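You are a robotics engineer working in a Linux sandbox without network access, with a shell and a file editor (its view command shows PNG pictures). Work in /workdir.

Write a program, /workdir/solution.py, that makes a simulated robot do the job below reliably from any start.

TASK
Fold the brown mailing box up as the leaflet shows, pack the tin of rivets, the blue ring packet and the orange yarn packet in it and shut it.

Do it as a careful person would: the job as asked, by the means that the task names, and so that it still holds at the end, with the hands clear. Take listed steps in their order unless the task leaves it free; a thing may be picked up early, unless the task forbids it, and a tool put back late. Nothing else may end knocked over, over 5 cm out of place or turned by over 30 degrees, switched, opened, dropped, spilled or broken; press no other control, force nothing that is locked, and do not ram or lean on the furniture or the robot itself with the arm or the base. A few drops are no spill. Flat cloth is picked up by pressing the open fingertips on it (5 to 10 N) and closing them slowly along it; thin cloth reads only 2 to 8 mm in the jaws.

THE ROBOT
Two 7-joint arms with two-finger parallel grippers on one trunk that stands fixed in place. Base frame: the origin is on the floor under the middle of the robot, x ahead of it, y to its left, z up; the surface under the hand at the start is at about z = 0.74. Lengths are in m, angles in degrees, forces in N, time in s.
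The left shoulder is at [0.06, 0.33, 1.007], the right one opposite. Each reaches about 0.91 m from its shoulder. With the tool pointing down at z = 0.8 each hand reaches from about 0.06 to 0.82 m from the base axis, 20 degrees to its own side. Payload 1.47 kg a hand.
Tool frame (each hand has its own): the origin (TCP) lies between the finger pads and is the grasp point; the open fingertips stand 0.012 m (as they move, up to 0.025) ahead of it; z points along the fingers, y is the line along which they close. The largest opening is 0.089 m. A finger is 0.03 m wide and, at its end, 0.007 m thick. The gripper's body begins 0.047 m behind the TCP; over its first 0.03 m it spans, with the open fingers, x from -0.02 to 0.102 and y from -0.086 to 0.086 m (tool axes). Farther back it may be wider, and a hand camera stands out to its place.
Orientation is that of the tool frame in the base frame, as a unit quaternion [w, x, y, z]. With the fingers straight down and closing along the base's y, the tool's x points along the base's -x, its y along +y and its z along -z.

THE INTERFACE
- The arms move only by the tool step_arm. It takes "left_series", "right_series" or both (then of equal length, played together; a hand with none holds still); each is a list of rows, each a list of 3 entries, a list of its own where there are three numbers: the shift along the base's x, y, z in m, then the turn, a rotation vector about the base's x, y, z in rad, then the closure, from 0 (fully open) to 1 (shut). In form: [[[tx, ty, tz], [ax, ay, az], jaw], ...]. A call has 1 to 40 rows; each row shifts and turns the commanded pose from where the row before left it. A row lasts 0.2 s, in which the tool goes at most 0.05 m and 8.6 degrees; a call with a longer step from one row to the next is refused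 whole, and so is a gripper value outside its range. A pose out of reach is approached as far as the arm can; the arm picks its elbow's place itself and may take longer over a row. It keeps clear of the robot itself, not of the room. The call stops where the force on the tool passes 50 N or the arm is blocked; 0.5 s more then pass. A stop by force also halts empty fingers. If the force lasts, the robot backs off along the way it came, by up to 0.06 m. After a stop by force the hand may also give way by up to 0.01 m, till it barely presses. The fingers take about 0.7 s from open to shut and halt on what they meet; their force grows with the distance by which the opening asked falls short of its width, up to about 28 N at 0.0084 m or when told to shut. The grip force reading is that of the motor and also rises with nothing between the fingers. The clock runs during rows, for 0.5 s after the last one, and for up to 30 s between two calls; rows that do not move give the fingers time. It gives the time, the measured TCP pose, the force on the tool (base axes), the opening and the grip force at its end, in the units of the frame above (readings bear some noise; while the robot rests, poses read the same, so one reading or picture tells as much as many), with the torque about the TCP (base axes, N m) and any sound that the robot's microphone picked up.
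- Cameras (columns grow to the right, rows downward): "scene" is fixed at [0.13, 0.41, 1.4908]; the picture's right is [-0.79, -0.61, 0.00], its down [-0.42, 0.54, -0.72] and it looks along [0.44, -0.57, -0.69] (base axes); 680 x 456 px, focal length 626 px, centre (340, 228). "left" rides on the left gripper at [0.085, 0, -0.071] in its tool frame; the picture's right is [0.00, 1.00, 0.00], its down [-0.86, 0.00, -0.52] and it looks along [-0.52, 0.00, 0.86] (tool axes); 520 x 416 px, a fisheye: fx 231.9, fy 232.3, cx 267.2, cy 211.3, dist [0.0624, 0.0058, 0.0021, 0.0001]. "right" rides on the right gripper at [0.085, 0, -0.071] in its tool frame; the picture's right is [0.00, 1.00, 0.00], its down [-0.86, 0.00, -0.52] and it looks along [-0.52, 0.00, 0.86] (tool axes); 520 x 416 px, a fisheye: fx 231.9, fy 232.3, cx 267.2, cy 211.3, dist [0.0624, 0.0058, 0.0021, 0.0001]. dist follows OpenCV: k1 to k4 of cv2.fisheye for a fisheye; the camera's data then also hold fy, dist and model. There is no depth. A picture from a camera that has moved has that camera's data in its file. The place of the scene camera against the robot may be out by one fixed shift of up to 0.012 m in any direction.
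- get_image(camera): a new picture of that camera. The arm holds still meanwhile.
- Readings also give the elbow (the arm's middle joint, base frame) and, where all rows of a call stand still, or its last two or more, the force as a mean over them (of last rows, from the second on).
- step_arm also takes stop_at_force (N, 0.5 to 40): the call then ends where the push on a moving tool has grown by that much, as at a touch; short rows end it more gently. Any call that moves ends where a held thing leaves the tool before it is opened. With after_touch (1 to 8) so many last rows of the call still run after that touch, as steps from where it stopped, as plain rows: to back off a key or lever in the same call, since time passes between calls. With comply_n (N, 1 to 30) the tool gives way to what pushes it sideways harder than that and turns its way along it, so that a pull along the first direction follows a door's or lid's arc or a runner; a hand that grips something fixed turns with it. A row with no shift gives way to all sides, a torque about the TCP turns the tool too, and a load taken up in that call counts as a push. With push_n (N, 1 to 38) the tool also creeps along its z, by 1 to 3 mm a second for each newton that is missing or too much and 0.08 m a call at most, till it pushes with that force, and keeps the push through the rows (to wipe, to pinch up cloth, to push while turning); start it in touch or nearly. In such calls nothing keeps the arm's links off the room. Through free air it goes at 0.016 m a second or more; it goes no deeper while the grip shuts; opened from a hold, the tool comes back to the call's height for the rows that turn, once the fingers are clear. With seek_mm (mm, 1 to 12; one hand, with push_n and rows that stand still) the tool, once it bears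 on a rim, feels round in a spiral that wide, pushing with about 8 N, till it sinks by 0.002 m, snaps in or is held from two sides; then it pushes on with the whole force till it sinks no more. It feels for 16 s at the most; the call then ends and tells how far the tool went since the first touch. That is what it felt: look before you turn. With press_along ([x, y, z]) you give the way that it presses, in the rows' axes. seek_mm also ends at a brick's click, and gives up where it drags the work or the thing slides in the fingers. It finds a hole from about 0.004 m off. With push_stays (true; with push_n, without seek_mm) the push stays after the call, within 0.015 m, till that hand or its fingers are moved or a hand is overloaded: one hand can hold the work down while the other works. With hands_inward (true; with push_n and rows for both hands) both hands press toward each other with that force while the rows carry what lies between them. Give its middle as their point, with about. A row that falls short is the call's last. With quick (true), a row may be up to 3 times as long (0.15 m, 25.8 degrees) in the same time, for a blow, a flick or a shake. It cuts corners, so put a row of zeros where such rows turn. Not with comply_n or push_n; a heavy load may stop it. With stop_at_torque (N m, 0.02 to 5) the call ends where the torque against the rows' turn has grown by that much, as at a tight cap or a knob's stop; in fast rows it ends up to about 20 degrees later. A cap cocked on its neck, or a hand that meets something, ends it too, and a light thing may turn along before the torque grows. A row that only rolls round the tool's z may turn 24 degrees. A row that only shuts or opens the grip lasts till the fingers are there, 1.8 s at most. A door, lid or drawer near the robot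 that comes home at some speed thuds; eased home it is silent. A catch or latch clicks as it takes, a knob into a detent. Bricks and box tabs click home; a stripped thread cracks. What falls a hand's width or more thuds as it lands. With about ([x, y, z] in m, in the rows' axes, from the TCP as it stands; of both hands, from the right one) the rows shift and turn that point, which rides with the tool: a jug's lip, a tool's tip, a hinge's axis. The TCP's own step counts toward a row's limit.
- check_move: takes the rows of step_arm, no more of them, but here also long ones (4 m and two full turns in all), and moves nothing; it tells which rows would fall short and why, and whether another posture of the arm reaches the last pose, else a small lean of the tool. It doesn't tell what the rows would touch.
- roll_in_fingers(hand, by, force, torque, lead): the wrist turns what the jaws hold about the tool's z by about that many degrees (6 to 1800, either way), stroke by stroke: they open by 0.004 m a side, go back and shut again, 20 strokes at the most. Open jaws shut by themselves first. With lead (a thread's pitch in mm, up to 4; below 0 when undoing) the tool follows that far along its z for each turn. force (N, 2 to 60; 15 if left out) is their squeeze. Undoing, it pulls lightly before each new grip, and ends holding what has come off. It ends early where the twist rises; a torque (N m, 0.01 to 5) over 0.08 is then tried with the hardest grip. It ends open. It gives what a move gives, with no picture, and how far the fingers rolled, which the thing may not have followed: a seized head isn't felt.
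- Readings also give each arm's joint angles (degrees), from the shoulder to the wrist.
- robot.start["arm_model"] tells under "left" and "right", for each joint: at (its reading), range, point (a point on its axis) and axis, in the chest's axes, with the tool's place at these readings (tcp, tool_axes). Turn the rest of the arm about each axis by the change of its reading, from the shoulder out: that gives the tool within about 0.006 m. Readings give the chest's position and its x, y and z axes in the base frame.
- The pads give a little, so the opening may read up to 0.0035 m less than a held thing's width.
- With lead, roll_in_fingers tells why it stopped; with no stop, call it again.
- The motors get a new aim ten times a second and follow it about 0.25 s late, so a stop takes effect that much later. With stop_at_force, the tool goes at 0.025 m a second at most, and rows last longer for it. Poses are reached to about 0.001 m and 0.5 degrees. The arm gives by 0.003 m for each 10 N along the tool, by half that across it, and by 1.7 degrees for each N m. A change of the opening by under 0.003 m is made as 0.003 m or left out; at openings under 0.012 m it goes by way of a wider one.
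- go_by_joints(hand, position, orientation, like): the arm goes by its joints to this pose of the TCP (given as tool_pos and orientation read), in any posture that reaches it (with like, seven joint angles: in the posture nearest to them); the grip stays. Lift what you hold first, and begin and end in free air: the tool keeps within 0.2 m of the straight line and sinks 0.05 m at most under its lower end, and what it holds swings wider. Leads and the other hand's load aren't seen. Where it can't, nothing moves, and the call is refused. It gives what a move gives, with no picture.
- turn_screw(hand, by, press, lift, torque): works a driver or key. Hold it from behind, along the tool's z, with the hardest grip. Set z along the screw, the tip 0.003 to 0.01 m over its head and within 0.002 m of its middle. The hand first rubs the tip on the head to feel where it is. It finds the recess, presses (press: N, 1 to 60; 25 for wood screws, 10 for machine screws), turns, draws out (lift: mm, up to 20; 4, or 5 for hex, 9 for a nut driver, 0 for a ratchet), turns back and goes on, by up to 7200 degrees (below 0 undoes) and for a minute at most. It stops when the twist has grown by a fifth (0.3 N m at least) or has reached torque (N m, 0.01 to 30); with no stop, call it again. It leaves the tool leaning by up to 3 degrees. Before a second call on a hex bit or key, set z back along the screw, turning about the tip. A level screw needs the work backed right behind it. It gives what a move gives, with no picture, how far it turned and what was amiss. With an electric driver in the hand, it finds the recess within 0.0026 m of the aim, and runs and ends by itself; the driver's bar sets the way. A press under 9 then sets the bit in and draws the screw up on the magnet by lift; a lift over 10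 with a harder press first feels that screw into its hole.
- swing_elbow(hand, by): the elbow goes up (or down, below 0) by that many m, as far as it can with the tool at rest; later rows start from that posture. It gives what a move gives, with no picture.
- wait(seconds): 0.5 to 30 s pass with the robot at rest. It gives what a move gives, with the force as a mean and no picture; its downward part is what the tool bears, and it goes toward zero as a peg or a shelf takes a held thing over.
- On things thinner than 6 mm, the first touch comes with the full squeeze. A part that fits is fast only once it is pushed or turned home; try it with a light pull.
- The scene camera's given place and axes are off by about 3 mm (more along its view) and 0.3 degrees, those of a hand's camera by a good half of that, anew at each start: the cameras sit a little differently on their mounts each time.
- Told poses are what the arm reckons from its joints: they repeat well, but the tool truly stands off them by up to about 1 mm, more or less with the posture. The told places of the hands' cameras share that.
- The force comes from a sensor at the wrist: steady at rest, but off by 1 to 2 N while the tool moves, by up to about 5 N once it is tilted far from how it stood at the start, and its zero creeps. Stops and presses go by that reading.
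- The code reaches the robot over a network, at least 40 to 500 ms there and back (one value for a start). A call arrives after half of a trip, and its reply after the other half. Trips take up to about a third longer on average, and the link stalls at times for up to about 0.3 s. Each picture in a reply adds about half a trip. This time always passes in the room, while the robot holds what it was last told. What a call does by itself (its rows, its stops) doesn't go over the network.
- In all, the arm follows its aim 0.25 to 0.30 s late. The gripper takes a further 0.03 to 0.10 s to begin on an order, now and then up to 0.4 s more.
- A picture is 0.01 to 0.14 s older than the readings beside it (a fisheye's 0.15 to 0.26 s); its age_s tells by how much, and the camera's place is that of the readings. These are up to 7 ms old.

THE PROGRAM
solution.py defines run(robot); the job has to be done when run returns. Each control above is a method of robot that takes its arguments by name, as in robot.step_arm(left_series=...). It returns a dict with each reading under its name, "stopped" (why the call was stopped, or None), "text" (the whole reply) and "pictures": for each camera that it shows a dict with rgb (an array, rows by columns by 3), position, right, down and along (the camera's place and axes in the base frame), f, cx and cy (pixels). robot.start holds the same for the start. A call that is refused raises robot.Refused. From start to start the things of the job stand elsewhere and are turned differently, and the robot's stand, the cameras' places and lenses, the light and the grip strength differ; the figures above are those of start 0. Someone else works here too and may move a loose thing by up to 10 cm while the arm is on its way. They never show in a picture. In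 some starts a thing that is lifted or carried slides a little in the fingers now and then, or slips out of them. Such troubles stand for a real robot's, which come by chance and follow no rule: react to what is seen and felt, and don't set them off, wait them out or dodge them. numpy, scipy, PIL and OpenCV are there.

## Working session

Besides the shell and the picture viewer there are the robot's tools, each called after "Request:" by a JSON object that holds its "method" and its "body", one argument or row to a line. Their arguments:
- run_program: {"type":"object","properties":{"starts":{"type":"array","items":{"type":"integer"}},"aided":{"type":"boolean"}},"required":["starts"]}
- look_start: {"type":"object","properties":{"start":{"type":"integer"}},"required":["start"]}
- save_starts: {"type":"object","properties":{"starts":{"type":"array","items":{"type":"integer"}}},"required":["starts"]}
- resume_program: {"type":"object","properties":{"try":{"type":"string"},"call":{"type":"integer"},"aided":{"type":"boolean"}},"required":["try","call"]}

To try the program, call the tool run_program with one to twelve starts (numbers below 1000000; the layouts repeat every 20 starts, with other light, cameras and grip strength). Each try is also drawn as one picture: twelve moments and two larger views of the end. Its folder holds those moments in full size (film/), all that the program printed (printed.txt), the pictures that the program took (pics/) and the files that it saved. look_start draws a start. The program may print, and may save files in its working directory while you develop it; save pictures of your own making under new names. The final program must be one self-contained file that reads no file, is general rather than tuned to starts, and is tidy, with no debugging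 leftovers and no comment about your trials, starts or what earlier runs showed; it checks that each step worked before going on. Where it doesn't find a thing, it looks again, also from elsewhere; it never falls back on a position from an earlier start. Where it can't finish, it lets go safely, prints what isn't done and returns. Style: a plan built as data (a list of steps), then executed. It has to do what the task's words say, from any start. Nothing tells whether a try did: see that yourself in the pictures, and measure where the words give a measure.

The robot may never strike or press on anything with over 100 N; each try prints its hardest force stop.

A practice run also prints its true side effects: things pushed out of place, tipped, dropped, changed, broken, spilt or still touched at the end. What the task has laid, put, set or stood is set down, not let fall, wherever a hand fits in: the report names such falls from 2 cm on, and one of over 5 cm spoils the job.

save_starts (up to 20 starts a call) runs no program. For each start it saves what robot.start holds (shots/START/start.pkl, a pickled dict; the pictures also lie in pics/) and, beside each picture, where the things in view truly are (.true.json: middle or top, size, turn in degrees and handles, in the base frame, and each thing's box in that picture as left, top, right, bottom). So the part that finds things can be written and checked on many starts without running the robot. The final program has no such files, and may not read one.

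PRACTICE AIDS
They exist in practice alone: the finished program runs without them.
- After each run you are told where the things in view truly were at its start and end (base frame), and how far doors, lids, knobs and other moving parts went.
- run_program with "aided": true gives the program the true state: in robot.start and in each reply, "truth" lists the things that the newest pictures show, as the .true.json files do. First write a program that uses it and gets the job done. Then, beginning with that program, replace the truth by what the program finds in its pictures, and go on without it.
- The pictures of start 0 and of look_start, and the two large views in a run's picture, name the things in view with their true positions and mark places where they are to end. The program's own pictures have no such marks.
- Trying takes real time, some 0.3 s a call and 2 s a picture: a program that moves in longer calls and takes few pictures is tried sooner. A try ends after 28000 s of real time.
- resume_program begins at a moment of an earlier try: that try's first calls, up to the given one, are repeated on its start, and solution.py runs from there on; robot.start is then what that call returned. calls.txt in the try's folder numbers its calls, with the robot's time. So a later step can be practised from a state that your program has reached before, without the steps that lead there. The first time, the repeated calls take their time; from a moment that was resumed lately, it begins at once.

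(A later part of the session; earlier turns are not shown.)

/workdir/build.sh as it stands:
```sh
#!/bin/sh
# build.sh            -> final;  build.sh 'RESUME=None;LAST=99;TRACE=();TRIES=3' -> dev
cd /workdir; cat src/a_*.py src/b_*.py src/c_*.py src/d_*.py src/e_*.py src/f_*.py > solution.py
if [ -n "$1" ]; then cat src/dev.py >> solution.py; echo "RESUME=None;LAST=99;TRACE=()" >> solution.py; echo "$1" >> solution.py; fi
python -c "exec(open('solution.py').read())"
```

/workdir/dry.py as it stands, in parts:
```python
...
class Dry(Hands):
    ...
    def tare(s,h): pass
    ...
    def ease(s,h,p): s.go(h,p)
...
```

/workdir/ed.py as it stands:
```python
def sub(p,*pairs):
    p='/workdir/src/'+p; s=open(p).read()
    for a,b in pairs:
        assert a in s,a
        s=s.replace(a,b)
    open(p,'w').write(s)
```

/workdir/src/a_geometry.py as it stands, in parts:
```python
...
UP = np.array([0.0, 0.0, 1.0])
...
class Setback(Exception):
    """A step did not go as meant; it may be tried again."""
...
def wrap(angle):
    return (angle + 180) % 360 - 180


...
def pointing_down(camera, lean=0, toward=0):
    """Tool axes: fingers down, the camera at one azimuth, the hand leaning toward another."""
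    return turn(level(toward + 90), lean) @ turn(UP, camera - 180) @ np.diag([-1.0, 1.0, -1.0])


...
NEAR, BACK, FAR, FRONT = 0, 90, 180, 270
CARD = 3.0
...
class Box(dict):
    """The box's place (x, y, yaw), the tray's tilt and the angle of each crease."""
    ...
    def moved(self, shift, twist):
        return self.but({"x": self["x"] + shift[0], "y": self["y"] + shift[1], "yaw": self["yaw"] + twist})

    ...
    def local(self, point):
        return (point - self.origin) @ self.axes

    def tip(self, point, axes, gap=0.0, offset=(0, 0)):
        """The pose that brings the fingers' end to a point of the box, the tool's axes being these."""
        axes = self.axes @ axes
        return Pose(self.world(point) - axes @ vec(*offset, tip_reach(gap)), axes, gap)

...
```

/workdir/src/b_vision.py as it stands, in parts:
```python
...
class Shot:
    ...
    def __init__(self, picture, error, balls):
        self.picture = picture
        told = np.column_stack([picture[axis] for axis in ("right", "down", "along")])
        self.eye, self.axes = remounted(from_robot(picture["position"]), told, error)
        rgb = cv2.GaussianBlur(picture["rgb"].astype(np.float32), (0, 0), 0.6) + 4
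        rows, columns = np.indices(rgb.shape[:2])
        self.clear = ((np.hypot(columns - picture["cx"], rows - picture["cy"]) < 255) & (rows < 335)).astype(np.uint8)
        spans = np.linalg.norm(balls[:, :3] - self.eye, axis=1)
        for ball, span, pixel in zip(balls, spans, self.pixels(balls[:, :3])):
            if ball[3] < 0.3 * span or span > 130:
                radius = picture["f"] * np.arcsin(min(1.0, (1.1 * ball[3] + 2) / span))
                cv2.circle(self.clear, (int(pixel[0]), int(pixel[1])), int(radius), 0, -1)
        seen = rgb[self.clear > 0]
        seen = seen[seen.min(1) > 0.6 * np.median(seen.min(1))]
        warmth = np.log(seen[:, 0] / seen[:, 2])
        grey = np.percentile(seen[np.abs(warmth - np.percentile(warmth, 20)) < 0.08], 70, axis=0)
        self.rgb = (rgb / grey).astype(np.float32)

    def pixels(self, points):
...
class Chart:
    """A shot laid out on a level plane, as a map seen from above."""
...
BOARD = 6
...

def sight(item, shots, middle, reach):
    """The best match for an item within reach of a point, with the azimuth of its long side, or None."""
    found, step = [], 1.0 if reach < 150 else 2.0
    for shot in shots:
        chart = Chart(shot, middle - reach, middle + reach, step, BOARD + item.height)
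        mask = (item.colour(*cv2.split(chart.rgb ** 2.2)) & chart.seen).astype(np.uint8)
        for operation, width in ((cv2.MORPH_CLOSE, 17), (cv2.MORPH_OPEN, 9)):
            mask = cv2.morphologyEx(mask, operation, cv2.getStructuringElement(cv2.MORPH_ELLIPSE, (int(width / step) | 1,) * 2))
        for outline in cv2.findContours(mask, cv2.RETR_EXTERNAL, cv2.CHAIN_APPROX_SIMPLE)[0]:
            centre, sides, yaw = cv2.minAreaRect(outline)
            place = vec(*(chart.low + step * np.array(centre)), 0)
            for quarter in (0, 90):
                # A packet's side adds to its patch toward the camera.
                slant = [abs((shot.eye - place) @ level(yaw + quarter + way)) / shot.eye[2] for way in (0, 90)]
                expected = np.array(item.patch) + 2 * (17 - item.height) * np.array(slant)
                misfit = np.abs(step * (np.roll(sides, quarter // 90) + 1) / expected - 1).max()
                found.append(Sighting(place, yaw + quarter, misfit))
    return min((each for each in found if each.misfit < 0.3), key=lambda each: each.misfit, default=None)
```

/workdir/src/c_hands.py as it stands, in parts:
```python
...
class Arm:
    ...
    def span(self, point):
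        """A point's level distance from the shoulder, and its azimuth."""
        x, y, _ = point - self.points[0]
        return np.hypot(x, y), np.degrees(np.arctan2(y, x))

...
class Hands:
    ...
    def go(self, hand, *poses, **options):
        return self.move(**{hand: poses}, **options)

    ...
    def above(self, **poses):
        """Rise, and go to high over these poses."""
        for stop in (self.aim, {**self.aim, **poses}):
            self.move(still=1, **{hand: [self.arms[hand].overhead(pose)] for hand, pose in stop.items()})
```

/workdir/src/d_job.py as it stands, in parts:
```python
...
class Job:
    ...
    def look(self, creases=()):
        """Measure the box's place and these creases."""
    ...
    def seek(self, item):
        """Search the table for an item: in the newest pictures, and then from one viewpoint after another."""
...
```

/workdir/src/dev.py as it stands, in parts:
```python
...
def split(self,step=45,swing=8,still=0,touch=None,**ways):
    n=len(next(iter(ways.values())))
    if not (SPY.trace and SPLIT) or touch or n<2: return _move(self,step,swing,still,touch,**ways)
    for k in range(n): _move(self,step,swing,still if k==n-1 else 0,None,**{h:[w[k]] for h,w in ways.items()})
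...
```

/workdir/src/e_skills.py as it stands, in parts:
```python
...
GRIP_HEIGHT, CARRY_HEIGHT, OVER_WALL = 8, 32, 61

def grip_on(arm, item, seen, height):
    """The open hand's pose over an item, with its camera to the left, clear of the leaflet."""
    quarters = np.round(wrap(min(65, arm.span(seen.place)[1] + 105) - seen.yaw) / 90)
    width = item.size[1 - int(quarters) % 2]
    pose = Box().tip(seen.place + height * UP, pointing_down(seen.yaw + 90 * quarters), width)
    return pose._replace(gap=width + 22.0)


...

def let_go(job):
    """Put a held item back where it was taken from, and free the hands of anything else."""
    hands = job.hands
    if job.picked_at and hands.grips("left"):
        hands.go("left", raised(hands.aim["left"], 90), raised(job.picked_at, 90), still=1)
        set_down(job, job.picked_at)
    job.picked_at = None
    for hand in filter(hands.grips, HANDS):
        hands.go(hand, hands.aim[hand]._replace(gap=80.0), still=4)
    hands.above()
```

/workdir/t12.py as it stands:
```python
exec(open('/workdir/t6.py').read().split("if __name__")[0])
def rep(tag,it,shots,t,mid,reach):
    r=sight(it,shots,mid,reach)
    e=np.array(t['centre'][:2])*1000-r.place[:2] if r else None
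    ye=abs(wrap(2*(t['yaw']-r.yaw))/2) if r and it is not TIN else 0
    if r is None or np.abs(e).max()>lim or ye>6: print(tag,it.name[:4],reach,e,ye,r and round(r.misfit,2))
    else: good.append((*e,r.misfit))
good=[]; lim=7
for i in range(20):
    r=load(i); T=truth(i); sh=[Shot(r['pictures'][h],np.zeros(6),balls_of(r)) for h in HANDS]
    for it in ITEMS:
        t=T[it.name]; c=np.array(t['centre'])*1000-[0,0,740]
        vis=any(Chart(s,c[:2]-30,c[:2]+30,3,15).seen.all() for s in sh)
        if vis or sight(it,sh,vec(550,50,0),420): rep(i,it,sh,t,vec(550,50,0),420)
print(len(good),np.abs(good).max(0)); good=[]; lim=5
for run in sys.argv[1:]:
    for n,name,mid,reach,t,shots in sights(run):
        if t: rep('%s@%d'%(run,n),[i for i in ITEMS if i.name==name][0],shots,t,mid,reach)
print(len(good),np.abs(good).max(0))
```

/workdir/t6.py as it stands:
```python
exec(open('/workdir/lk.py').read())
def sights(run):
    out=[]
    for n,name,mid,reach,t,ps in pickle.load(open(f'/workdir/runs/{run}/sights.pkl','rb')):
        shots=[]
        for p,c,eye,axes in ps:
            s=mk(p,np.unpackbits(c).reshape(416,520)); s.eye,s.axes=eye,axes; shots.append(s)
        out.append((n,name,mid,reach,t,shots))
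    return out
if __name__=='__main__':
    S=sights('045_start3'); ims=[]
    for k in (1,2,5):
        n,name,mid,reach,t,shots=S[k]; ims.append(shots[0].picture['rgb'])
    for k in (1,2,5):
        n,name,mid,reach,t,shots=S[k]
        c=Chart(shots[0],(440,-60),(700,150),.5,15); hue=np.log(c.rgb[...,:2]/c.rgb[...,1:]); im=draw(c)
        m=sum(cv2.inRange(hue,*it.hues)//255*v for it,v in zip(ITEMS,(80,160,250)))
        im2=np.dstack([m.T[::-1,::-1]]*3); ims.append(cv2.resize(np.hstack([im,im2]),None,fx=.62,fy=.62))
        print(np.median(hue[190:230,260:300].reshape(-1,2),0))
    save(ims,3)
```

View /workdir/v/a.png

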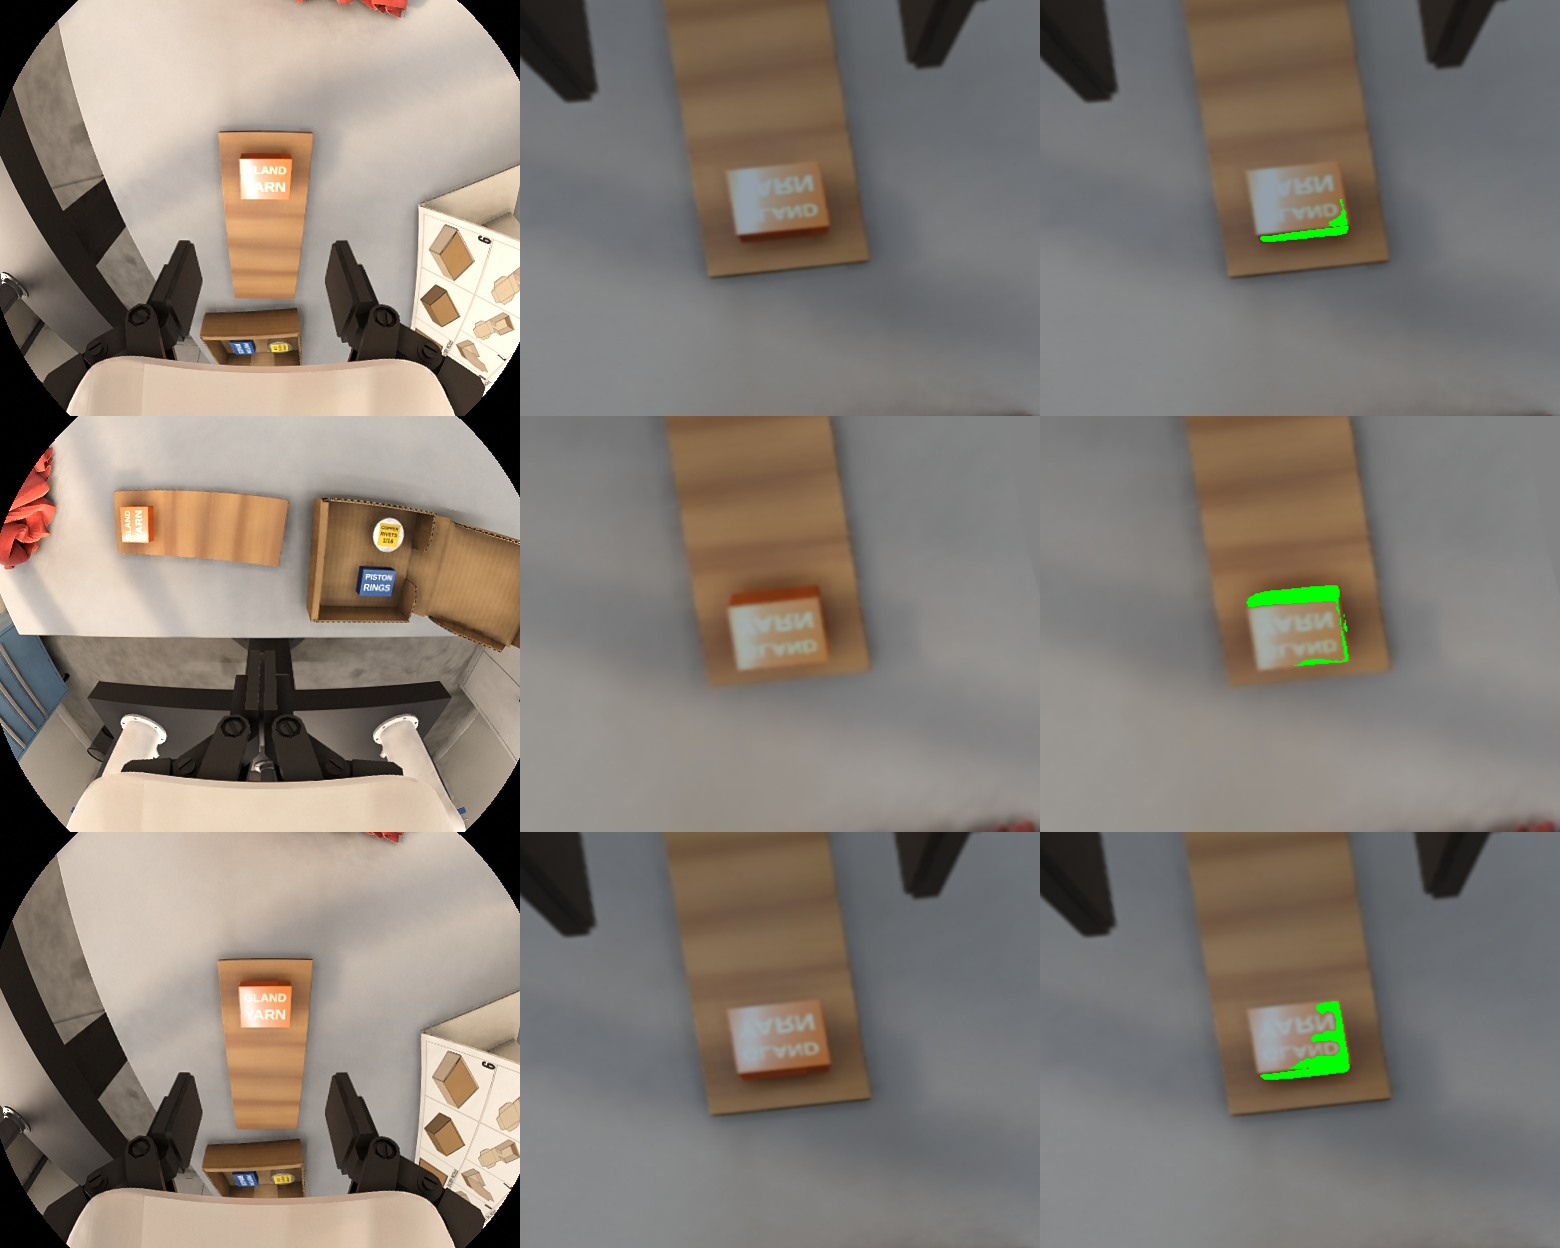

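```bash
cd /workdir; python - <<'E'
from ed import sub
sub('b_vision.py',
('''        self.rgb = (rgb / grey).astype(np.float32)
''','''        self.rgb, self.white = (rgb / grey).astype(np.float32), 249 / grey
'''),
('''def sight(item, shots, middle, reach):
    """The best match for an item within reach of a point, with the azimuth of its long side, or None."""
    found, step = [], 1.0 if reach < 150 else 2.0
    for shot in shots:
        chart = Chart(shot, middle - reach, middle + reach, step, BOARD + item.height)
        mask = (item.colour(*cv2.split(chart.rgb ** 2.2)) & chart.seen).astype(np.uint8)
        for operation, width in ((cv2.MORPH_CLOSE, 17), (cv2.MORPH_OPEN, 9)):
            mask = cv2.morphologyEx(mask, operation, cv2.getStructuringElement(cv2.MORPH_ELLIPSE, (int(width / step) | 1,) * 2))
        for outline in cv2.findContours(mask, cv2.RETR_EXTERNAL, cv2.CHAIN_APPROX_SIMPLE)[0]:
            centre, sides, yaw = cv2.minAreaRect(outline)
''','''def patches(chart, colour):
    """The outlines of a colour's patches, both without and with the burnt-out glare that they border on."""
    coloured = colour(*cv2.split(chart.rgb ** 2.2)) & chart.seen
    count, labels = cv2.connectedComponents((coloured | (chart.rgb > chart.shot.white).any(2)).astype(np.uint8))
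    tinted = np.bincount(labels[coloured], minlength=count) > 0.05 * np.bincount(labels.ravel())
    for mask in (coloured.astype(np.uint8), tinted[labels].astype(np.uint8)):
        for operation, width in ((cv2.MORPH_CLOSE, 17), (cv2.MORPH_OPEN, 9)):
            disc = cv2.getStructuringElement(cv2.MORPH_ELLIPSE, (int(width / chart.step) | 1,) * 2)
            mask = cv2.morphologyEx(mask, operation, disc)
        yield from cv2.findContours(mask, cv2.RETR_EXTERNAL, cv2.CHAIN_APPROX_SIMPLE)[0]


def sight(item, shots, middle, reach):
    """The best match for an item within reach of a point, with the azimuth of its long side, or None."""
    found, step = [], 1.0 if reach < 150 else 2.0
    for shot in shots:
        chart = Chart(shot, middle - reach, middle + reach, step, BOARD + item.height)
        for outline in patches(chart, item.colour):
            centre, sides, yaw = cv2.minAreaRect(outline)
'''))
E
python t12.py $(ls runs | grep -E '^05[14]_')
```

```text
60 [6.08 5.14 0.23]
051_start15@423 blue 420 [ 0.89 -6.98] 1.5085220336914062 0.03
054_start17@8 oran 420 [-3.27  5.73] 0.7461624145507812 0.04
054_start3@8 oran 420 [-6.21  4.91] 2.0856165885925293 0.09
054_start4@8 blue 420 [-2.34 -5.21] 0.194427490234375 0.02
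054_start4@8 oran 420 [-2.25 -6.3 ] 0.194427490234375 0.12
054_start4@177 blue 420 None 0 None
054_start4@177 oran 420 [-2.23 -6.72] 0.7105865478515625 0.09
054_start4@266 blue 420 [ 0.46 -7.69] 2.273693084716797 0.03
054_start4@266 oran 420 [-1.7  -5.25] 0.19443130493164062 0.07
054_start4@426 blue 420 [-0.61 -6.05] 0.6012954711914062 0.01
054_start9@338 blue 420 [ 3.07 -6.32] 0.5288057327270508 0.08
102 [5.  5.  0.2]
```

```bash
cd /workdir; python - <<'E'
s=open('src/e_skills.py').read()
a=s.index('def grip_on('); b=s.index('def let_go')
new='''def grip_on(job, item, seen, height):
    """The open hand's pose over an item: its fingers clear of the box's walls, its camera to the left of the leaflet."""
    liked = min(65, job.hands.arms["left"].span(seen.place)[1] + 105)

    def pose(quarters):
        width = item.size[1 - quarters % 2]
        return Box().tip(seen.place + height * UP, pointing_down(seen.yaw + 90 * quarters), width)._replace(gap=width + 22.0)

    def cost(quarters):
        place, axes, gap = pose(quarters)
        corners = job.box.local(place + np.array([(x, y * (gap / 2 + 5), 0) for x in (-16, 0, 16) for y in (-1, 1)]) @ axes.T)
        room = np.abs(np.abs(corners[:, :2]).max(1) - 74).min()
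        return abs(wrap(seen.yaw + 90 * quarters - liked)) + 20 * max(0, 13 - room)

    return pose(min(range(4), key=cost))


def check_grip(hands, item):
    if not min(item.size) - 7 < hands.pose("left").gap < max(item.size) + 3:
        raise Setback(f"the {item.name} is not between the fingers")


def pick_up(job, item, seen):
    """Come down on an item, looking again on the way, and grip it."""
    hands, height = job.hands, 130
    hands.above(left=grip_on(job, item, seen, height), right=job.box.tip((0, 250, 0), pointing_down(FAR)))
    for _ in range(6):
        hands.go("left", grip_on(job, item, seen, height), still=2)
        before, seen = seen, sight(item, [hands.shot("left")], seen.place, 140)
        if not seen:
            raise Setback(f"the {item.name} is no longer where it was seen")
        shift = np.linalg.norm(seen.place - before.place)
        if height < 130 and shift < 8:
            break
        height = 62 if shift < 30 else 130
    hands.go("left", grip_on(job, item, seen, height), still=1)
    hands.ease("left", grip_on(job, item, seen, GRIP_HEIGHT))
    hands.go("left", hands.aim["left"]._replace(gap=0.0), still=4)
    check_grip(hands, item)
    job.picked_at = hands.aim["left"]


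def set_down(job, pose):
    """Lower what the left hand holds till it rests, let go and rise."""
    hands, job.picked_at = job.hands, None
    hands.tare("left")
    hands.go("left", moved(pose, -5 * UP), touch=3)
    hands.go("left", hands.aim["left"]._replace(gap=hands.pose("left").gap + 11), still=3)
    hands.go("left", moved(hands.aim["left"], 90 * UP), step=20)


def lies_inside(box, item, seen):
    """Whether an item lies in the box, clear of where the wings and the flap come down."""
    x, y, _ = box.local(seen.place)
    return abs(x) < 70 - min(item.size) / 2 and min(item.size) / 2 - 62 < y < 60


def pack(job, item, spot, camera):
    """Carry an item low over the table and the front wall, and set it down at its spot in the box."""
    hands, box = job.hands, job.box
    seen = job.seek(item)
    if not lies_inside(box, item, seen):
        pick_up(job, item, seen)
        width = hands.pose("left").gap

        def at(y, height):
            return box.tip((spot[0], y, height), pointing_down(camera), width)._replace(gap=0.0)

        if box.local(job.picked_at.place)[1] < -125:
            ways = [[moved(job.picked_at, (CARRY_HEIGHT - GRIP_HEIGHT) * UP), at(-135, CARRY_HEIGHT)], [at(-122, OVER_WALL)]]
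        else:
            ways = [[moved(job.picked_at, (OVER_WALL - GRIP_HEIGHT) * UP)], []]
        ways[1] += [at(min(spot[1], -20), OVER_WALL), at(spot[1], CARRY_HEIGHT + 6)]
        for way in ways:
            hands.go("left", *way, step=20, still=2)
            check_grip(hands, item)
        set_down(job, at(spot[1], CARD + GRIP_HEIGHT - BOARD))
        job.look()
    if not lies_inside(job.box, item, job.seek(item)):
        raise Setback(f"the {item.name} does not lie in the box")


'''
open('src/e_skills.py','w').write(s[:a]+new+s[b:])
E
cat dry.py | head -60
```

```text
# dry run: least elbow bend (j4) / IK miss / least j6 per step for given box places
import sys,pickle
exec(open('/workdir/solution.py').read().split('# ======================= DEV')[0])
start=pickle.load(open('/workdir/shots/0/start.pkl','rb'))
class Dry(Hands):
    def __init__(s):
        s.arms={h:Arm(h,start) for h in HANDS}; s.reading=start; s.aim={h:Hands.pose(s,h) for h in HANDS}; s.heard=''; s.log={h:[] for h in HANDS}; s.cl=999
    def pose(s,h): return s.aim[h]._replace(gap=9.0)
    def force(s,h): return s.f.get(h,vec(0,0,20))
    def tare(s,h): pass
    def wait(s,t): pass
    def bearing(s,h,force,give,shift=0.0): s.f[h]=force; return moved(s.aim[h],shift)
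    def ease(s,h,p): s.go(h,p)
    def move(s,step=45,swing=8,still=0,touch=None,**ways):
        s.heard='click'
        for f in in_steps(s.aim,[dict(zip(ways,p)) for p in zip(*ways.values())],60,30):
            s.aim={**s.aim,**f}
            A,B=(hand_balls(s.aim[h]) for h in HANDS); s.cl=min(s.cl,(np.linalg.norm(A[:,None,:3]-B[None,:,:3],axis=2)-A[:,3][:,None]-B[:,3][None]).min())
            for h,p in f.items():
                q=s.arms[h].posture(p); s.log[h].append((np.linalg.norm(s.arms[h].forward(q)[0]-p.place),q[3],q[5],abs(q[6])))
        return True
def dry(x,y,steps):
    job=Job.__new__(Job); job.hands=Dry(); job.box=Box(x=x,y=y,yaw=180); job.hands.f={}; out=[]
    for k,st in enumerate(PLAN):
        if k in steps:
            H=job.hands; H.aim={'left':job.box.tip((10,-140,220),pointing_down(FAR)),'right':job.box.tip((10,120,220),pointing_down(FAR))}; H.log={h:[] for h in HANDS}; H.cl=999; H.f={}
            try: st.action(job,**st.settings)
            except Setback as e: out.append('!'+str(e)[:20])
            out.append('%d:'%k+'/'.join(('MISS%.0f'%np.max(np.array(v)[:,0]) if np.max(np.array(v)[:,0])>2 else '%.0f'%np.min(np.array(v)[:,1])) for v in H.log.values())+' c%.0f'%H.cl)
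        job.box=job.box.but({n:a[0] for n,a in st.result.items()})
    print(x,y,'  '.join(out))
if __name__=='__main__':
    from multiprocessing import Pool
    Pool(6).starmap(dry,[(552,-241,(3,4,5,6,7)),(522,-180,(9,)),(500,-200,(9,)),(430,-130,(3,4,5,6,7,9)),(522,-130,(11,12,13,14,15,19)),(470,-125,(11,12,13,14,15,19))])
```

```bash
cd /workdir; ./build.sh 'TRACE=(7,9,19);TRIES=3;SPLIT=False;SHOW=["near side","front wall","wall top","inner wall","tilt","back wall","lid","flap"]'
```

```text
(no output)
```

Request:
{"method": "run_program", "body": {
  "starts": [21,22,25,26,30,31,32,33,34,36,38,39],
  "aided": true
}}

```text
start 21: the program ran to its end; ended at 877 s after 445 calls; force stops 1, the hardest at 50 N; side effects: none; picture: runs/058_start21/film.png
truly, at the start (base frame, m): brown mailing box middle [0.467, -0.189, 0.741], turned -151.0 degrees; tin of rivets middle [0.511, 0.229, 0.754], turned 139.0 degrees; brown mailing box inside top [0.468, -0.191, 0.743], turned -151.0 degrees; blue ring packet middle [0.459, 0.168, 0.754], turned 139.0 degrees; orange yarn packet middle [0.408, 0.109, 0.754], turned 139.0 degrees; brown mailing box left back ear middle [0.601, -0.227, 0.741], turned to 0.0 degrees (shut 90.0, open 0.0); brown mailing box back wall middle [0.515, -0.276, 0.741], turned to -0.0 degrees (shut 90.0, open 0.0); brown mailing box left lid wing middle [0.64, -0.318, 0.741], turned to 0.0 degrees (shut 90.0, open 0.0); small picking board middle [0.459, 0.168, 0.743], turned 139.0 degrees; brown mailing box lid middle [0.561, -0.358, 0.741], turned to 0.0 degrees (shut 90.0, open 0.0); brown mailing box left side middle [0.554, -0.141, 0.741], turned to 0.0 degrees (shut 90.0, open 0.0); box folding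 leaflet middle [0.78, -0.104, 0.873], turned -76.0 degrees; brown mailing box right back ear middle [0.428, -0.323, 0.741], turned to 0.0 degrees (shut 90.0, open 0.0); brown mailing box right lid wing middle [0.484, -0.404, 0.741], turned to 0.0 degrees (shut 90.0, open 0.0); brown mailing box lid flap middle [0.604, -0.436, 0.741], turned to 0.0 degrees (shut 90.0, open 0.0); brown mailing box right side middle [0.38, -0.237, 0.741], turned to 0.0 degrees (shut 90.0, open 0.0)
truly, at the end (base frame, m): brown mailing box middle [0.42, -0.095, 0.741], turned -178.0 degrees; brown mailing box inside top [0.42, -0.096, 0.743], turned -178.0 degrees; brown mailing box wall top middle [0.418, -0.021, 0.787], turned to 88.1 degrees (shut 90.0, open 0.0); brown mailing box back wall middle [0.422, -0.171, 0.764], turned to 89.7 degrees (shut 90.0, open 0.0); brown mailing box lid middle [0.42, -0.1, 0.786], turned to 90.6 degrees (shut 90.0, open 0.0); brown mailing box front wall middle [0.418, -0.018, 0.764], turned to 89.3 degrees (shut 90.0, open 0.0); brown mailing box lid flap middle [0.418, -0.029, 0.768], turned to 89.5 degrees (shut 90.0, open 0.0); brown mailing box left back ear middle [0.474, -0.167, 0.764], turned to 89.5 degrees (shut 90.0, open 0.0); brown mailing box inner wall middle [0.418, -0.025, 0.765], turned to 91.0 degrees (shut 90.0, open 0.0); brown mailing box left front ear middle [0.467, -0.02, 0.764], turned to 89.6 degrees (shut 90.0, open 0.0); brown mailing box right lid wing middle [0.351, -0.099, 0.769], turned to 97.9 degrees (shut 90.0, open 0.0); brown mailing box left lid wing middle [0.491, -0.095, 0.769], turned to 95.2 degrees (shut 90.0, open 0.0); brown mailing box right side middle [0.343, -0.097, 0.764], turned to 89.1 degrees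 (shut 90.0, open 0.0); brown mailing box left side middle [0.497, -0.093, 0.764], turned to 89.1 degrees (shut 90.0, open 0.0); small picking board middle [0.459, 0.168, 0.743], turned 139.0 degrees; box folding leaflet middle [0.78, -0.104, 0.873], turned -76.0 degrees
truly, parts that move: brown mailing box left back ear turns from 90 (shut) to 0 (open) degrees: 0 at the start, 0 to 152.1 on the way, 89.5 at the end; brown mailing box back wall turns from 90 (shut) to 0 (open) degrees: -0 at the start, -0.2 to 91.4 on the way, 89.7 at the end; brown mailing box left lid wing turns from 90 (shut) to 0 (open) degrees: 0 at the start, 0 to 160.3 on the way, 95.2 at the end; brown mailing box lid turns from 90 (shut) to 0 (open) degrees: 0 at the start, -0.2 to 90.6 on the way, 90.6 at the end; brown mailing box left side turns from 90 (shut) to 0 (open) degrees: 0 at the start, 0 to 126.3 on the way, 89.1 at the end; brown mailing box right back ear turns from 90 (shut) to 0 (open) degrees: 0 at the start, 0 to 151.6 on the way, 89.5 at the end; brown mailing box right lid wing turns from 90 (shut) to 0 (open) degrees: 0 at the start, 0 to 164.6 on the way, 97.9 at the end; brown mailing box lid flap turns from 90 (shut) to 0 (open) degrees: 0 at the start, 0 to 119.5 on the way, 89.5 at the end

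start 22: the program ran to its end; ended at 883 s after 425 calls; force stops 0; side effects: none; picture: runs/058_start22/film.png
truly, at the start (base frame, m): brown mailing box middle [0.471, -0.219, 0.741], turned 163.0 degrees; tin of rivets middle [0.347, 0.158, 0.754], turned -112.0 degrees; brown mailing box inside top [0.47, -0.221, 0.743], turned 163.0 degrees; blue ring packet middle [0.421, 0.128, 0.754], turned -112.0 degrees; orange yarn packet middle [0.493, 0.099, 0.754], turned -112.0 degrees; brown mailing box right front ear middle [0.405, -0.094, 0.741], turned to -0.0 degrees (shut 90.0, open 0.0); brown mailing box front wall middle [0.499, -0.124, 0.741], turned to -0.0 degrees (shut 90.0, open 0.0); brown mailing box right side middle [0.376, -0.191, 0.741], turned to 0.0 degrees (shut 90.0, open 0.0); small picking board middle [0.421, 0.128, 0.743], turned -112.0 degrees; brown mailing box wall top middle [0.506, -0.099, 0.741], turned to -0.0 degrees (shut 90.0, open 0.0); brown mailing box inner wall middle [0.514, -0.075, 0.741], turned to 0.0 degrees (shut 90.0, open 0.0); brown mailing box left front ear middle [0.595, -0.15, 0.741], turned to -0.0 degrees (shut 90.0, open 0.0); brown mailing box left side middle [0.566, -0.248, 0.741], turned to 0.0 degrees (shut 90.0, open 0.0); brown mailing box right back ear middle [0.348, -0.286, 0.741], turned to 0.0 degrees (shut 90.0, open 0.0); brown mailing box back wall middle [0.443, -0.315, 0.741], turned to -0.0 degrees (shut 90.0, open 0.0); brown mailing box left back ear middle [0.538, -0.342, 0.741], turned to 0.0 degrees (shut 90.0, open 0.0)
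truly, at the end (base frame, m): brown mailing box middle [0.425, -0.094, 0.741], turned 180.0 degrees; brown mailing box inside top [0.425, -0.096, 0.743], turned 180.0 degrees; brown mailing box wall top middle [0.425, -0.02, 0.787], turned to 86.9 degrees (shut 90.0, open 0.0); brown mailing box back wall middle [0.424, -0.171, 0.764], turned to 89.9 degrees (shut 90.0, open 0.0); brown mailing box lid middle [0.425, -0.099, 0.787], turned to 89.8 degrees (shut 90.0, open 0.0); brown mailing box lid flap middle [0.425, -0.028, 0.769], turned to 90.3 degrees (shut 90.0, open 0.0); brown mailing box front wall middle [0.425, -0.017, 0.764], turned to 89.3 degrees (shut 90.0, open 0.0); brown mailing box inner wall middle [0.425, -0.024, 0.765], turned to 92.2 degrees (shut 90.0, open 0.0); brown mailing box left back ear middle [0.476, -0.168, 0.764], turned to 89.6 degrees (shut 90.0, open 0.0); brown mailing box left front ear middle [0.473, -0.021, 0.765], turned to 89.6 degrees (shut 90.0, open 0.0); brown mailing box right lid wing middle [0.355, -0.096, 0.77], turned to 97.0 degrees (shut 90.0, open 0.0); small picking board middle [0.421, 0.128, 0.743], turned -112.0 degrees; brown mailing box left lid wing middle [0.495, -0.096, 0.77], turned to 95.1 degrees (shut 90.0, open 0.0); brown mailing box right side middle [0.348, -0.094, 0.764], turned to 89.0 degrees (shut 90.0, open 0.0); brown mailing box left side middle [0.502, -0.094, 0.764], turned to 89.0 degrees (shut 90.0, open 0.0); box folding leaflet middle [0.753, -0.261, 0.873], turned -100.0 degrees
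truly, parts that move: brown mailing box right front ear turns from 90 (shut) to 0 (open) degrees: -0 at the start, -0 to 137.8 on the way, 89.6 at the end; brown mailing box front wall turns from 90 (shut) to 0 (open) degrees: -0 at the start, -0.2 to 90.6 on the way, 89.3 at the end; brown mailing box right side turns from 90 (shut) to 0 (open) degrees: 0 at the start, 0 to 124.9 on the way, 89 at the end; brown mailing box wall top turns from 90 (shut) to 0 (open) degrees: -0 at the start, -0 to 87.8 on the way, 86.9 at the end; brown mailing box inner wall turns from 90 (shut) to 0 (open) degrees: 0 at the start, 0 to 110.6 on the way, 92.2 at the end; brown mailing box left front ear turns from 90 (shut) to 0 (open) degrees: -0 at the start, -0 to 137.5 on the way, 89.6 at the end; brown mailing box left side turns from 90 (shut) to 0 (open) degrees: 0 at the start, 0 to 127.6 on the way, 89 at the end; brown mailing box right back ear turns from 90 (shut) to 0 (open) degrees: 0 at the start, 0 to 153 on the way, 90 at the end

start 25: the program ran to its end; ended at 683 s after 312 calls; force stops 0; side effects: none; picture: runs/058_start25/film.png
truly, at the start (base frame, m): brown mailing box middle [0.414, -0.255, 0.741], turned 148.0 degrees; tin of rivets middle [0.385, 0.101, 0.754], turned -116.0 degrees; brown mailing box inside top [0.413, -0.257, 0.743], turned 148.0 degrees; blue ring packet middle [0.456, 0.066, 0.754], turned -116.0 degrees; orange yarn packet middle [0.527, 0.032, 0.754], turned -116.0 degrees; small picking board middle [0.456, 0.066, 0.743], turned -116.0 degrees; brown mailing box front wall middle [0.466, -0.171, 0.741], turned to -0.0 degrees (shut 90.0, open 0.0); brown mailing box wall top middle [0.48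, -0.149, 0.741], turned to -0.0 degrees (shut 90.0, open 0.0); brown mailing box right front ear middle [0.383, -0.117, 0.741], turned to -0.0 degrees (shut 90.0, open 0.0); brown mailing box right side middle [0.33, -0.203, 0.741], turned to 0.0 degrees (shut 90.0, open 0.0); brown mailing box inner wall middle [0.493, -0.127, 0.741], turned to 0.0 degrees (shut 90.0, open 0.0); brown mailing box left front ear middle [0.552, -0.221, 0.741], turned to -0.0 degrees (shut 90.0, open 0.0); brown mailing box left side middle [0.499, -0.307, 0.741], turned to -0.0 degrees (shut 90.0, open 0.0); brown mailing box back wall middle [0.362, -0.34, 0.741], turned to -0.0 degrees (shut 90.0, open 0.0); brown mailing box right back ear middle [0.278, -0.288, 0.741], turned to 0.0 degrees (shut 90.0, open 0.0); red club t-shirt middle [0.511, 0.328, 0.77], its own corners (two of the hem, then the upper outer ends) [[0.477, 0.312, 0.747], [0.504, 0.31, 0.741], [0.569, 0.242, 0.741], [0.483, 0.428, 0.741]], the middle of its top edge [0.554, 0.354, 0.741], 21% lying open
truly, at the end (base frame, m): brown mailing box middle [0.424, -0.188, 0.741], turned 179.0 degrees; tin of rivets middle [0.385, 0.101, 0.754], turned -116.0 degrees; brown mailing box inside top [0.424, -0.19, 0.743], turned 179.0 degrees; blue ring packet middle [0.456, 0.066, 0.754], turned -116.0 degrees; orange yarn packet middle [0.527, 0.032, 0.754], turned -116.0 degrees; brown mailing box inner wall middle [0.426, -0.102, 0.794], turned to 76.3 degrees (shut 90.0, open 0.0); brown mailing box back wall middle [0.423, -0.287, 0.742], turned to 0.1 degrees (shut 90.0, open 0.0); brown mailing box right back ear middle [0.364, -0.267, 0.77], turned to 73.4 degrees (shut 90.0, open 0.0); brown mailing box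 left back ear middle [0.482, -0.265, 0.77], turned to 82.5 degrees (shut 90.0, open 0.0); brown mailing box wall top middle [0.426, -0.083, 0.781], turned to 24.0 degrees (shut 90.0, open 0.0); brown mailing box front wall middle [0.426, -0.097, 0.759], turned to 52.3 degrees (shut 90.0, open 0.0); brown mailing box right front ear middle [0.37, -0.109, 0.771], turned to 79.6 degrees (shut 90.0, open 0.0); brown mailing box left front ear middle [0.482, -0.11, 0.771], turned to 78.6 degrees (shut 90.0, open 0.0); brown mailing box right side middle [0.342, -0.186, 0.763], turned to 74.3 degrees (shut 90.0, open 0.0); brown mailing box left side middle [0.507, -0.189, 0.763], turned to 73.0 degrees (shut 90.0, open 0.0); brown mailing box lid middle [0.421, -0.381, 0.742], turned to -0.1 degrees (shut 90.0, open 0.0)
truly, parts that move: brown mailing box front wall turns from 90 (shut) to 0 (open) degrees: -0 at the start, -0.2 to 90.8 on the way, 52.3 at the end; brown mailing box wall top turns from 90 (shut) to 0 (open) degrees: -0 at the start, -0 to 72.4 on the way, 24 at the end; brown mailing box right front ear turns from 90 (shut) to 0 (open) degrees: -0 at the start, -0 to 137.8 on the way, 79.6 at the end; brown mailing box right side turns from 90 (shut) to 0 (open) degrees: 0 at the start, 0 to 125.8 on the way, 74.3 at the end; brown mailing box inner wall turns from 90 (shut) to 0 (open) degrees: 0 at the start, 0 to 130 on the way, 76.3 at the end; brown mailing box left front ear turns from 90 (shut) to 0 (open) degrees: -0 at the start, -0 to 136.3 on the way, 78.6 at the end; brown mailing box left side turns from 90 (shut) to 0 (open) degrees: -0 at the start, -0 to 124 on the way, 73 at the end; brown mailing box back wall turns from 90 (shut) to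 0 (open) degrees: -0 at the start, -1.1 to 1.5 on the way, 0.1 at the end

start 26: the program ran to its end; ended at 914 s after 460 calls; force stops 1, the hardest at 50 N; side effects: none; picture: runs/058_start26/film.png
truly, at the start (base frame, m): brown mailing box middle [0.542, -0.166, 0.742], turned -129.0 degrees; tin of rivets middle [0.642, 0.21, 0.754], turned 73.0 degrees; brown mailing box inside top [0.543, -0.167, 0.743], turned -129.0 degrees; blue ring packet middle [0.565, 0.233, 0.754], turned 73.0 degrees; orange yarn packet middle [0.491, 0.256, 0.754], turned 73.0 degrees; brown mailing box front wall middle [0.465, -0.104, 0.742], turned to -0.0 degrees (shut 90.0, open 0.0); brown mailing box right front ear middle [0.401, -0.179, 0.742], turned to -0.0 degrees (shut 90.0, open 0.0); brown mailing box wall top middle [0.445, -0.087, 0.742], turned to 0.0 degrees (shut 90.0, open 0.0); brown mailing box inner wall middle [0.425, -0.071, 0.742], turned to 0.0 degrees (shut 90.0, open 0.0); brown mailing box right side middle [0.48, -0.243, 0.742], turned to -0.0 degrees (shut 90.0, open 0.0); brown mailing box left front ear middle [0.525, -0.025, 0.742], turned to -0.0 degrees (shut 90.0, open 0.0); brown mailing box left side middle [0.604, -0.088, 0.742], turned to -0.0 degrees (shut 90.0, open 0.0); brown mailing box back wall middle [0.62, -0.228, 0.741], turned to 0.0 degrees (shut 90.0, open 0.0); brown mailing box right back ear middle [0.557, -0.305, 0.741], turned to 0.0 degrees (shut 90.0, open 0.0); brown mailing box left back ear middle [0.681, -0.15, 0.741], turned to 0.0 degrees (shut 90.0, open 0.0); small picking board middle [0.565, 0.233, 0.743], turned 73.0 degrees
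truly, at the end (base frame, m): brown mailing box middle [0.435, -0.099, 0.741], turned -179.0 degrees; brown mailing box inside top [0.435, -0.101, 0.743], turned -179.0 degrees; brown mailing box wall top middle [0.435, -0.026, 0.787], turned to 89.2 degrees (shut 90.0, open 0.0); brown mailing box back wall middle [0.436, -0.176, 0.764], turned to 89.0 degrees (shut 90.0, open 0.0); brown mailing box lid middle [0.436, -0.105, 0.786], turned to 91.3 degrees (shut 90.0, open 0.0); brown mailing box front wall middle [0.435, -0.022, 0.764], turned to 89.3 degrees (shut 90.0, open 0.0); brown mailing box lid flap middle [0.435, -0.033, 0.768], turned to 88.6 degrees (shut 90.0, open 0.0); brown mailing box inner wall middle [0.435, -0.03, 0.764], turned to 89.9 degrees (shut 90.0, open 0.0); brown mailing box left back ear middle [0.488, -0.172, 0.764], turned to 89.5 degrees (shut 90.0, open 0.0); brown mailing box left front ear middle [0.483, -0.025, 0.764], turned to 89.6 degrees (shut 90.0, open 0.0); brown mailing box right lid wing middle [0.365, -0.103, 0.769], turned to 96.1 degrees (shut 90.0, open 0.0); brown mailing box left lid wing middle [0.506, -0.102, 0.769], turned to 94.8 degrees (shut 90.0, open 0.0); brown mailing box right side middle [0.359, -0.1, 0.764], turned to 89.1 degrees (shut 90.0, open 0.0); brown mailing box left side middle [0.512, -0.099, 0.764], turned to 89.1 degrees (shut 90.0, open 0.0); small picking board middle [0.566, 0.233, 0.743], turned 73.0 degrees
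truly, parts that move: brown mailing box front wall turns from 90 (shut) to 0 (open) degrees: -0 at the start, -0.2 to 90.7 on the way, 89.3 at the end; brown mailing box right front ear turns from 90 (shut) to 0 (open) degrees: -0 at the start, -0 to 137.8 on the way, 89.6 at the end; brown mailing box wall top turns from 90 (shut) to 0 (open) degrees: 0 at the start, 0 to 97.4 on the way, 89.2 at the end; brown mailing box inner wall turns from 90 (shut) to 0 (open) degrees: 0 at the start, 0 to 109.5 on the way, 89.9 at the end; brown mailing box right side turns from 90 (shut) to 0 (open) degrees: -0 at the start, -0 to 126.5 on the way, 89.1 at the end; brown mailing box left front ear turns from 90 (shut) to 0 (open) degrees: -0 at the start, -0 to 135.6 on the way, 89.6 at the end; brown mailing box left side turns from 90 (shut) to 0 (open) degrees: -0 at the start, -0 to 126.4 on the way, 89.1 at the end; brown mailing box back wall turns from 90 (shut) to 0 (open) degrees: 0 at the start, -0.1 to 91.4 on the way, 89 at the end

start 30: the program ran to its end; ended at 648 s after 298 calls; force stops 0; side effects: spares box inner is still touched; picture: runs/058_start30/film.png
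truly, at the start (base frame, m): brown mailing box middle [0.481, -0.214, 0.741], turned -169.0 degrees; tin of rivets middle [0.548, 0.124, 0.754], turned 78.0 degrees; brown mailing box inside top [0.481, -0.216, 0.743], turned -169.0 degrees; blue ring packet middle [0.47, 0.141, 0.754], turned 78.0 degrees; orange yarn packet middle [0.394, 0.157, 0.754], turned 78.0 degrees; brown mailing box right side middle [0.383, -0.232, 0.741], turned to -0.0 degrees (shut 90.0, open 0.0); brown mailing box right back ear middle [0.402, -0.329, 0.741], turned to 0.0 degrees (shut 90.0, open 0.0); brown mailing box back wall middle [0.499, -0.312, 0.741], turned to -0.0 degrees (shut 90.0, open 0.0); brown mailing box right front ear middle [0.364, -0.132, 0.741], turned to -0.0 degrees (shut 90.0, open 0.0); brown mailing box front wall middle [0.462, -0.116, 0.741], turned to -0.0 degrees (shut 90.0, open 0.0); brown mailing box wall top middle [0.457, -0.091, 0.741], turned to -0.0 degrees (shut 90.0, open 0.0); brown mailing box left side middle [0.578, -0.196, 0.741], turned to -0.0 degrees (shut 90.0, open 0.0); small picking board middle [0.47, 0.141, 0.743], turned 78.0 degrees; brown mailing box right lid wing middle [0.429, -0.423, 0.741], turned to 0.0 degrees (shut 90.0, open 0.0); brown mailing box left back ear middle [0.596, -0.293, 0.741], turned to 0.0 degrees (shut 90.0, open 0.0); brown mailing box lid middle [0.516, -0.404, 0.741], turned to 0.0 degrees (shut 90.0, open 0.0)
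truly, at the end (base frame, m): brown mailing box middle [0.424, -0.105, 0.741], turned -177.0 degrees; tin of rivets middle [0.548, 0.124, 0.754], turned 78.0 degrees; brown mailing box inside top [0.424, -0.106, 0.743], turned -177.0 degrees; blue ring packet middle [0.47, 0.141, 0.754], turned 78.0 degrees; orange yarn packet middle [0.394, 0.157, 0.754], turned 78.0 degrees; brown mailing box inner wall middle [0.42, -0.022, 0.793], turned to 71.4 degrees (shut 90.0, open 0.0); brown mailing box wall top middle [0.419, -0.002, 0.782], turned to 31.6 degrees (shut 90.0, open 0.0); brown mailing box right back ear middle [0.37, -0.185, 0.77], turned to 80.3 degrees (shut 90.0, open 0.0); brown mailing box front wall middle [0.419, -0.015, 0.76], turned to 54.7 degrees (shut 90.0, open 0.0); brown mailing box back wall middle [0.43, -0.204, 0.741], turned to -0.0 degrees (shut 90.0, open 0.0); brown mailing box left back ear middle [0.487, -0.18, 0.77], turned to 78.8 degrees (shut 90.0, open 0.0); brown mailing box right front ear middle [0.365, -0.031, 0.771], turned to 82.9 degrees (shut 90.0, open 0.0); brown mailing box left front ear middle [0.475, -0.025, 0.771], turned to 82.5 degrees (shut 90.0, open 0.0); brown mailing box right side middle [0.342, -0.109, 0.763], turned to 74.7 degrees (shut 90.0, open 0.0); brown mailing box left side middle [0.507, -0.1, 0.763], turned to 74.9 degrees (shut 90.0, open 0.0); brown mailing box lid middle [0.435, -0.298, 0.741], turned to 0.0 degrees (shut 90.0, open 0.0)
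truly, parts that move: brown mailing box right side turns from 90 (shut) to 0 (open) degrees: -0 at the start, -0 to 126.1 on the way, 74.7 at the end; brown mailing box right back ear turns from 90 (shut) to 0 (open) degrees: 0 at the start, 0 to 152.1 on the way, 80.3 at the end; brown mailing box back wall turns from 90 (shut) to 0 (open) degrees: -0 at the start, -0.8 to 1 on the way, -0 at the end; brown mailing box right front ear turns from 90 (shut) to 0 (open) degrees: -0 at the start, -0 to 137 on the way, 82.9 at the end; brown mailing box front wall turns from 90 (shut) to 0 (open) degrees: -0 at the start, -0.2 to 90.6 on the way, 54.7 at the end; brown mailing box wall top turns from 90 (shut) to 0 (open) degrees: -0 at the start, -0 to 81.8 on the way, 31.6 at the end; brown mailing box left side turns from 90 (shut) to 0 (open) degrees: -0 at the start, -0 to 127 on the way, 74.9 at the end; brown mailing box right lid wing turns from 90 (shut) to 0 (open) degrees: 0 at the start, 0 to 0.2 on the way, 0.1 at the end

start 31: the program ran to its end; ended at 938 s after 482 calls; force stops 0; side effects: none; picture: runs/058_start31/film.png
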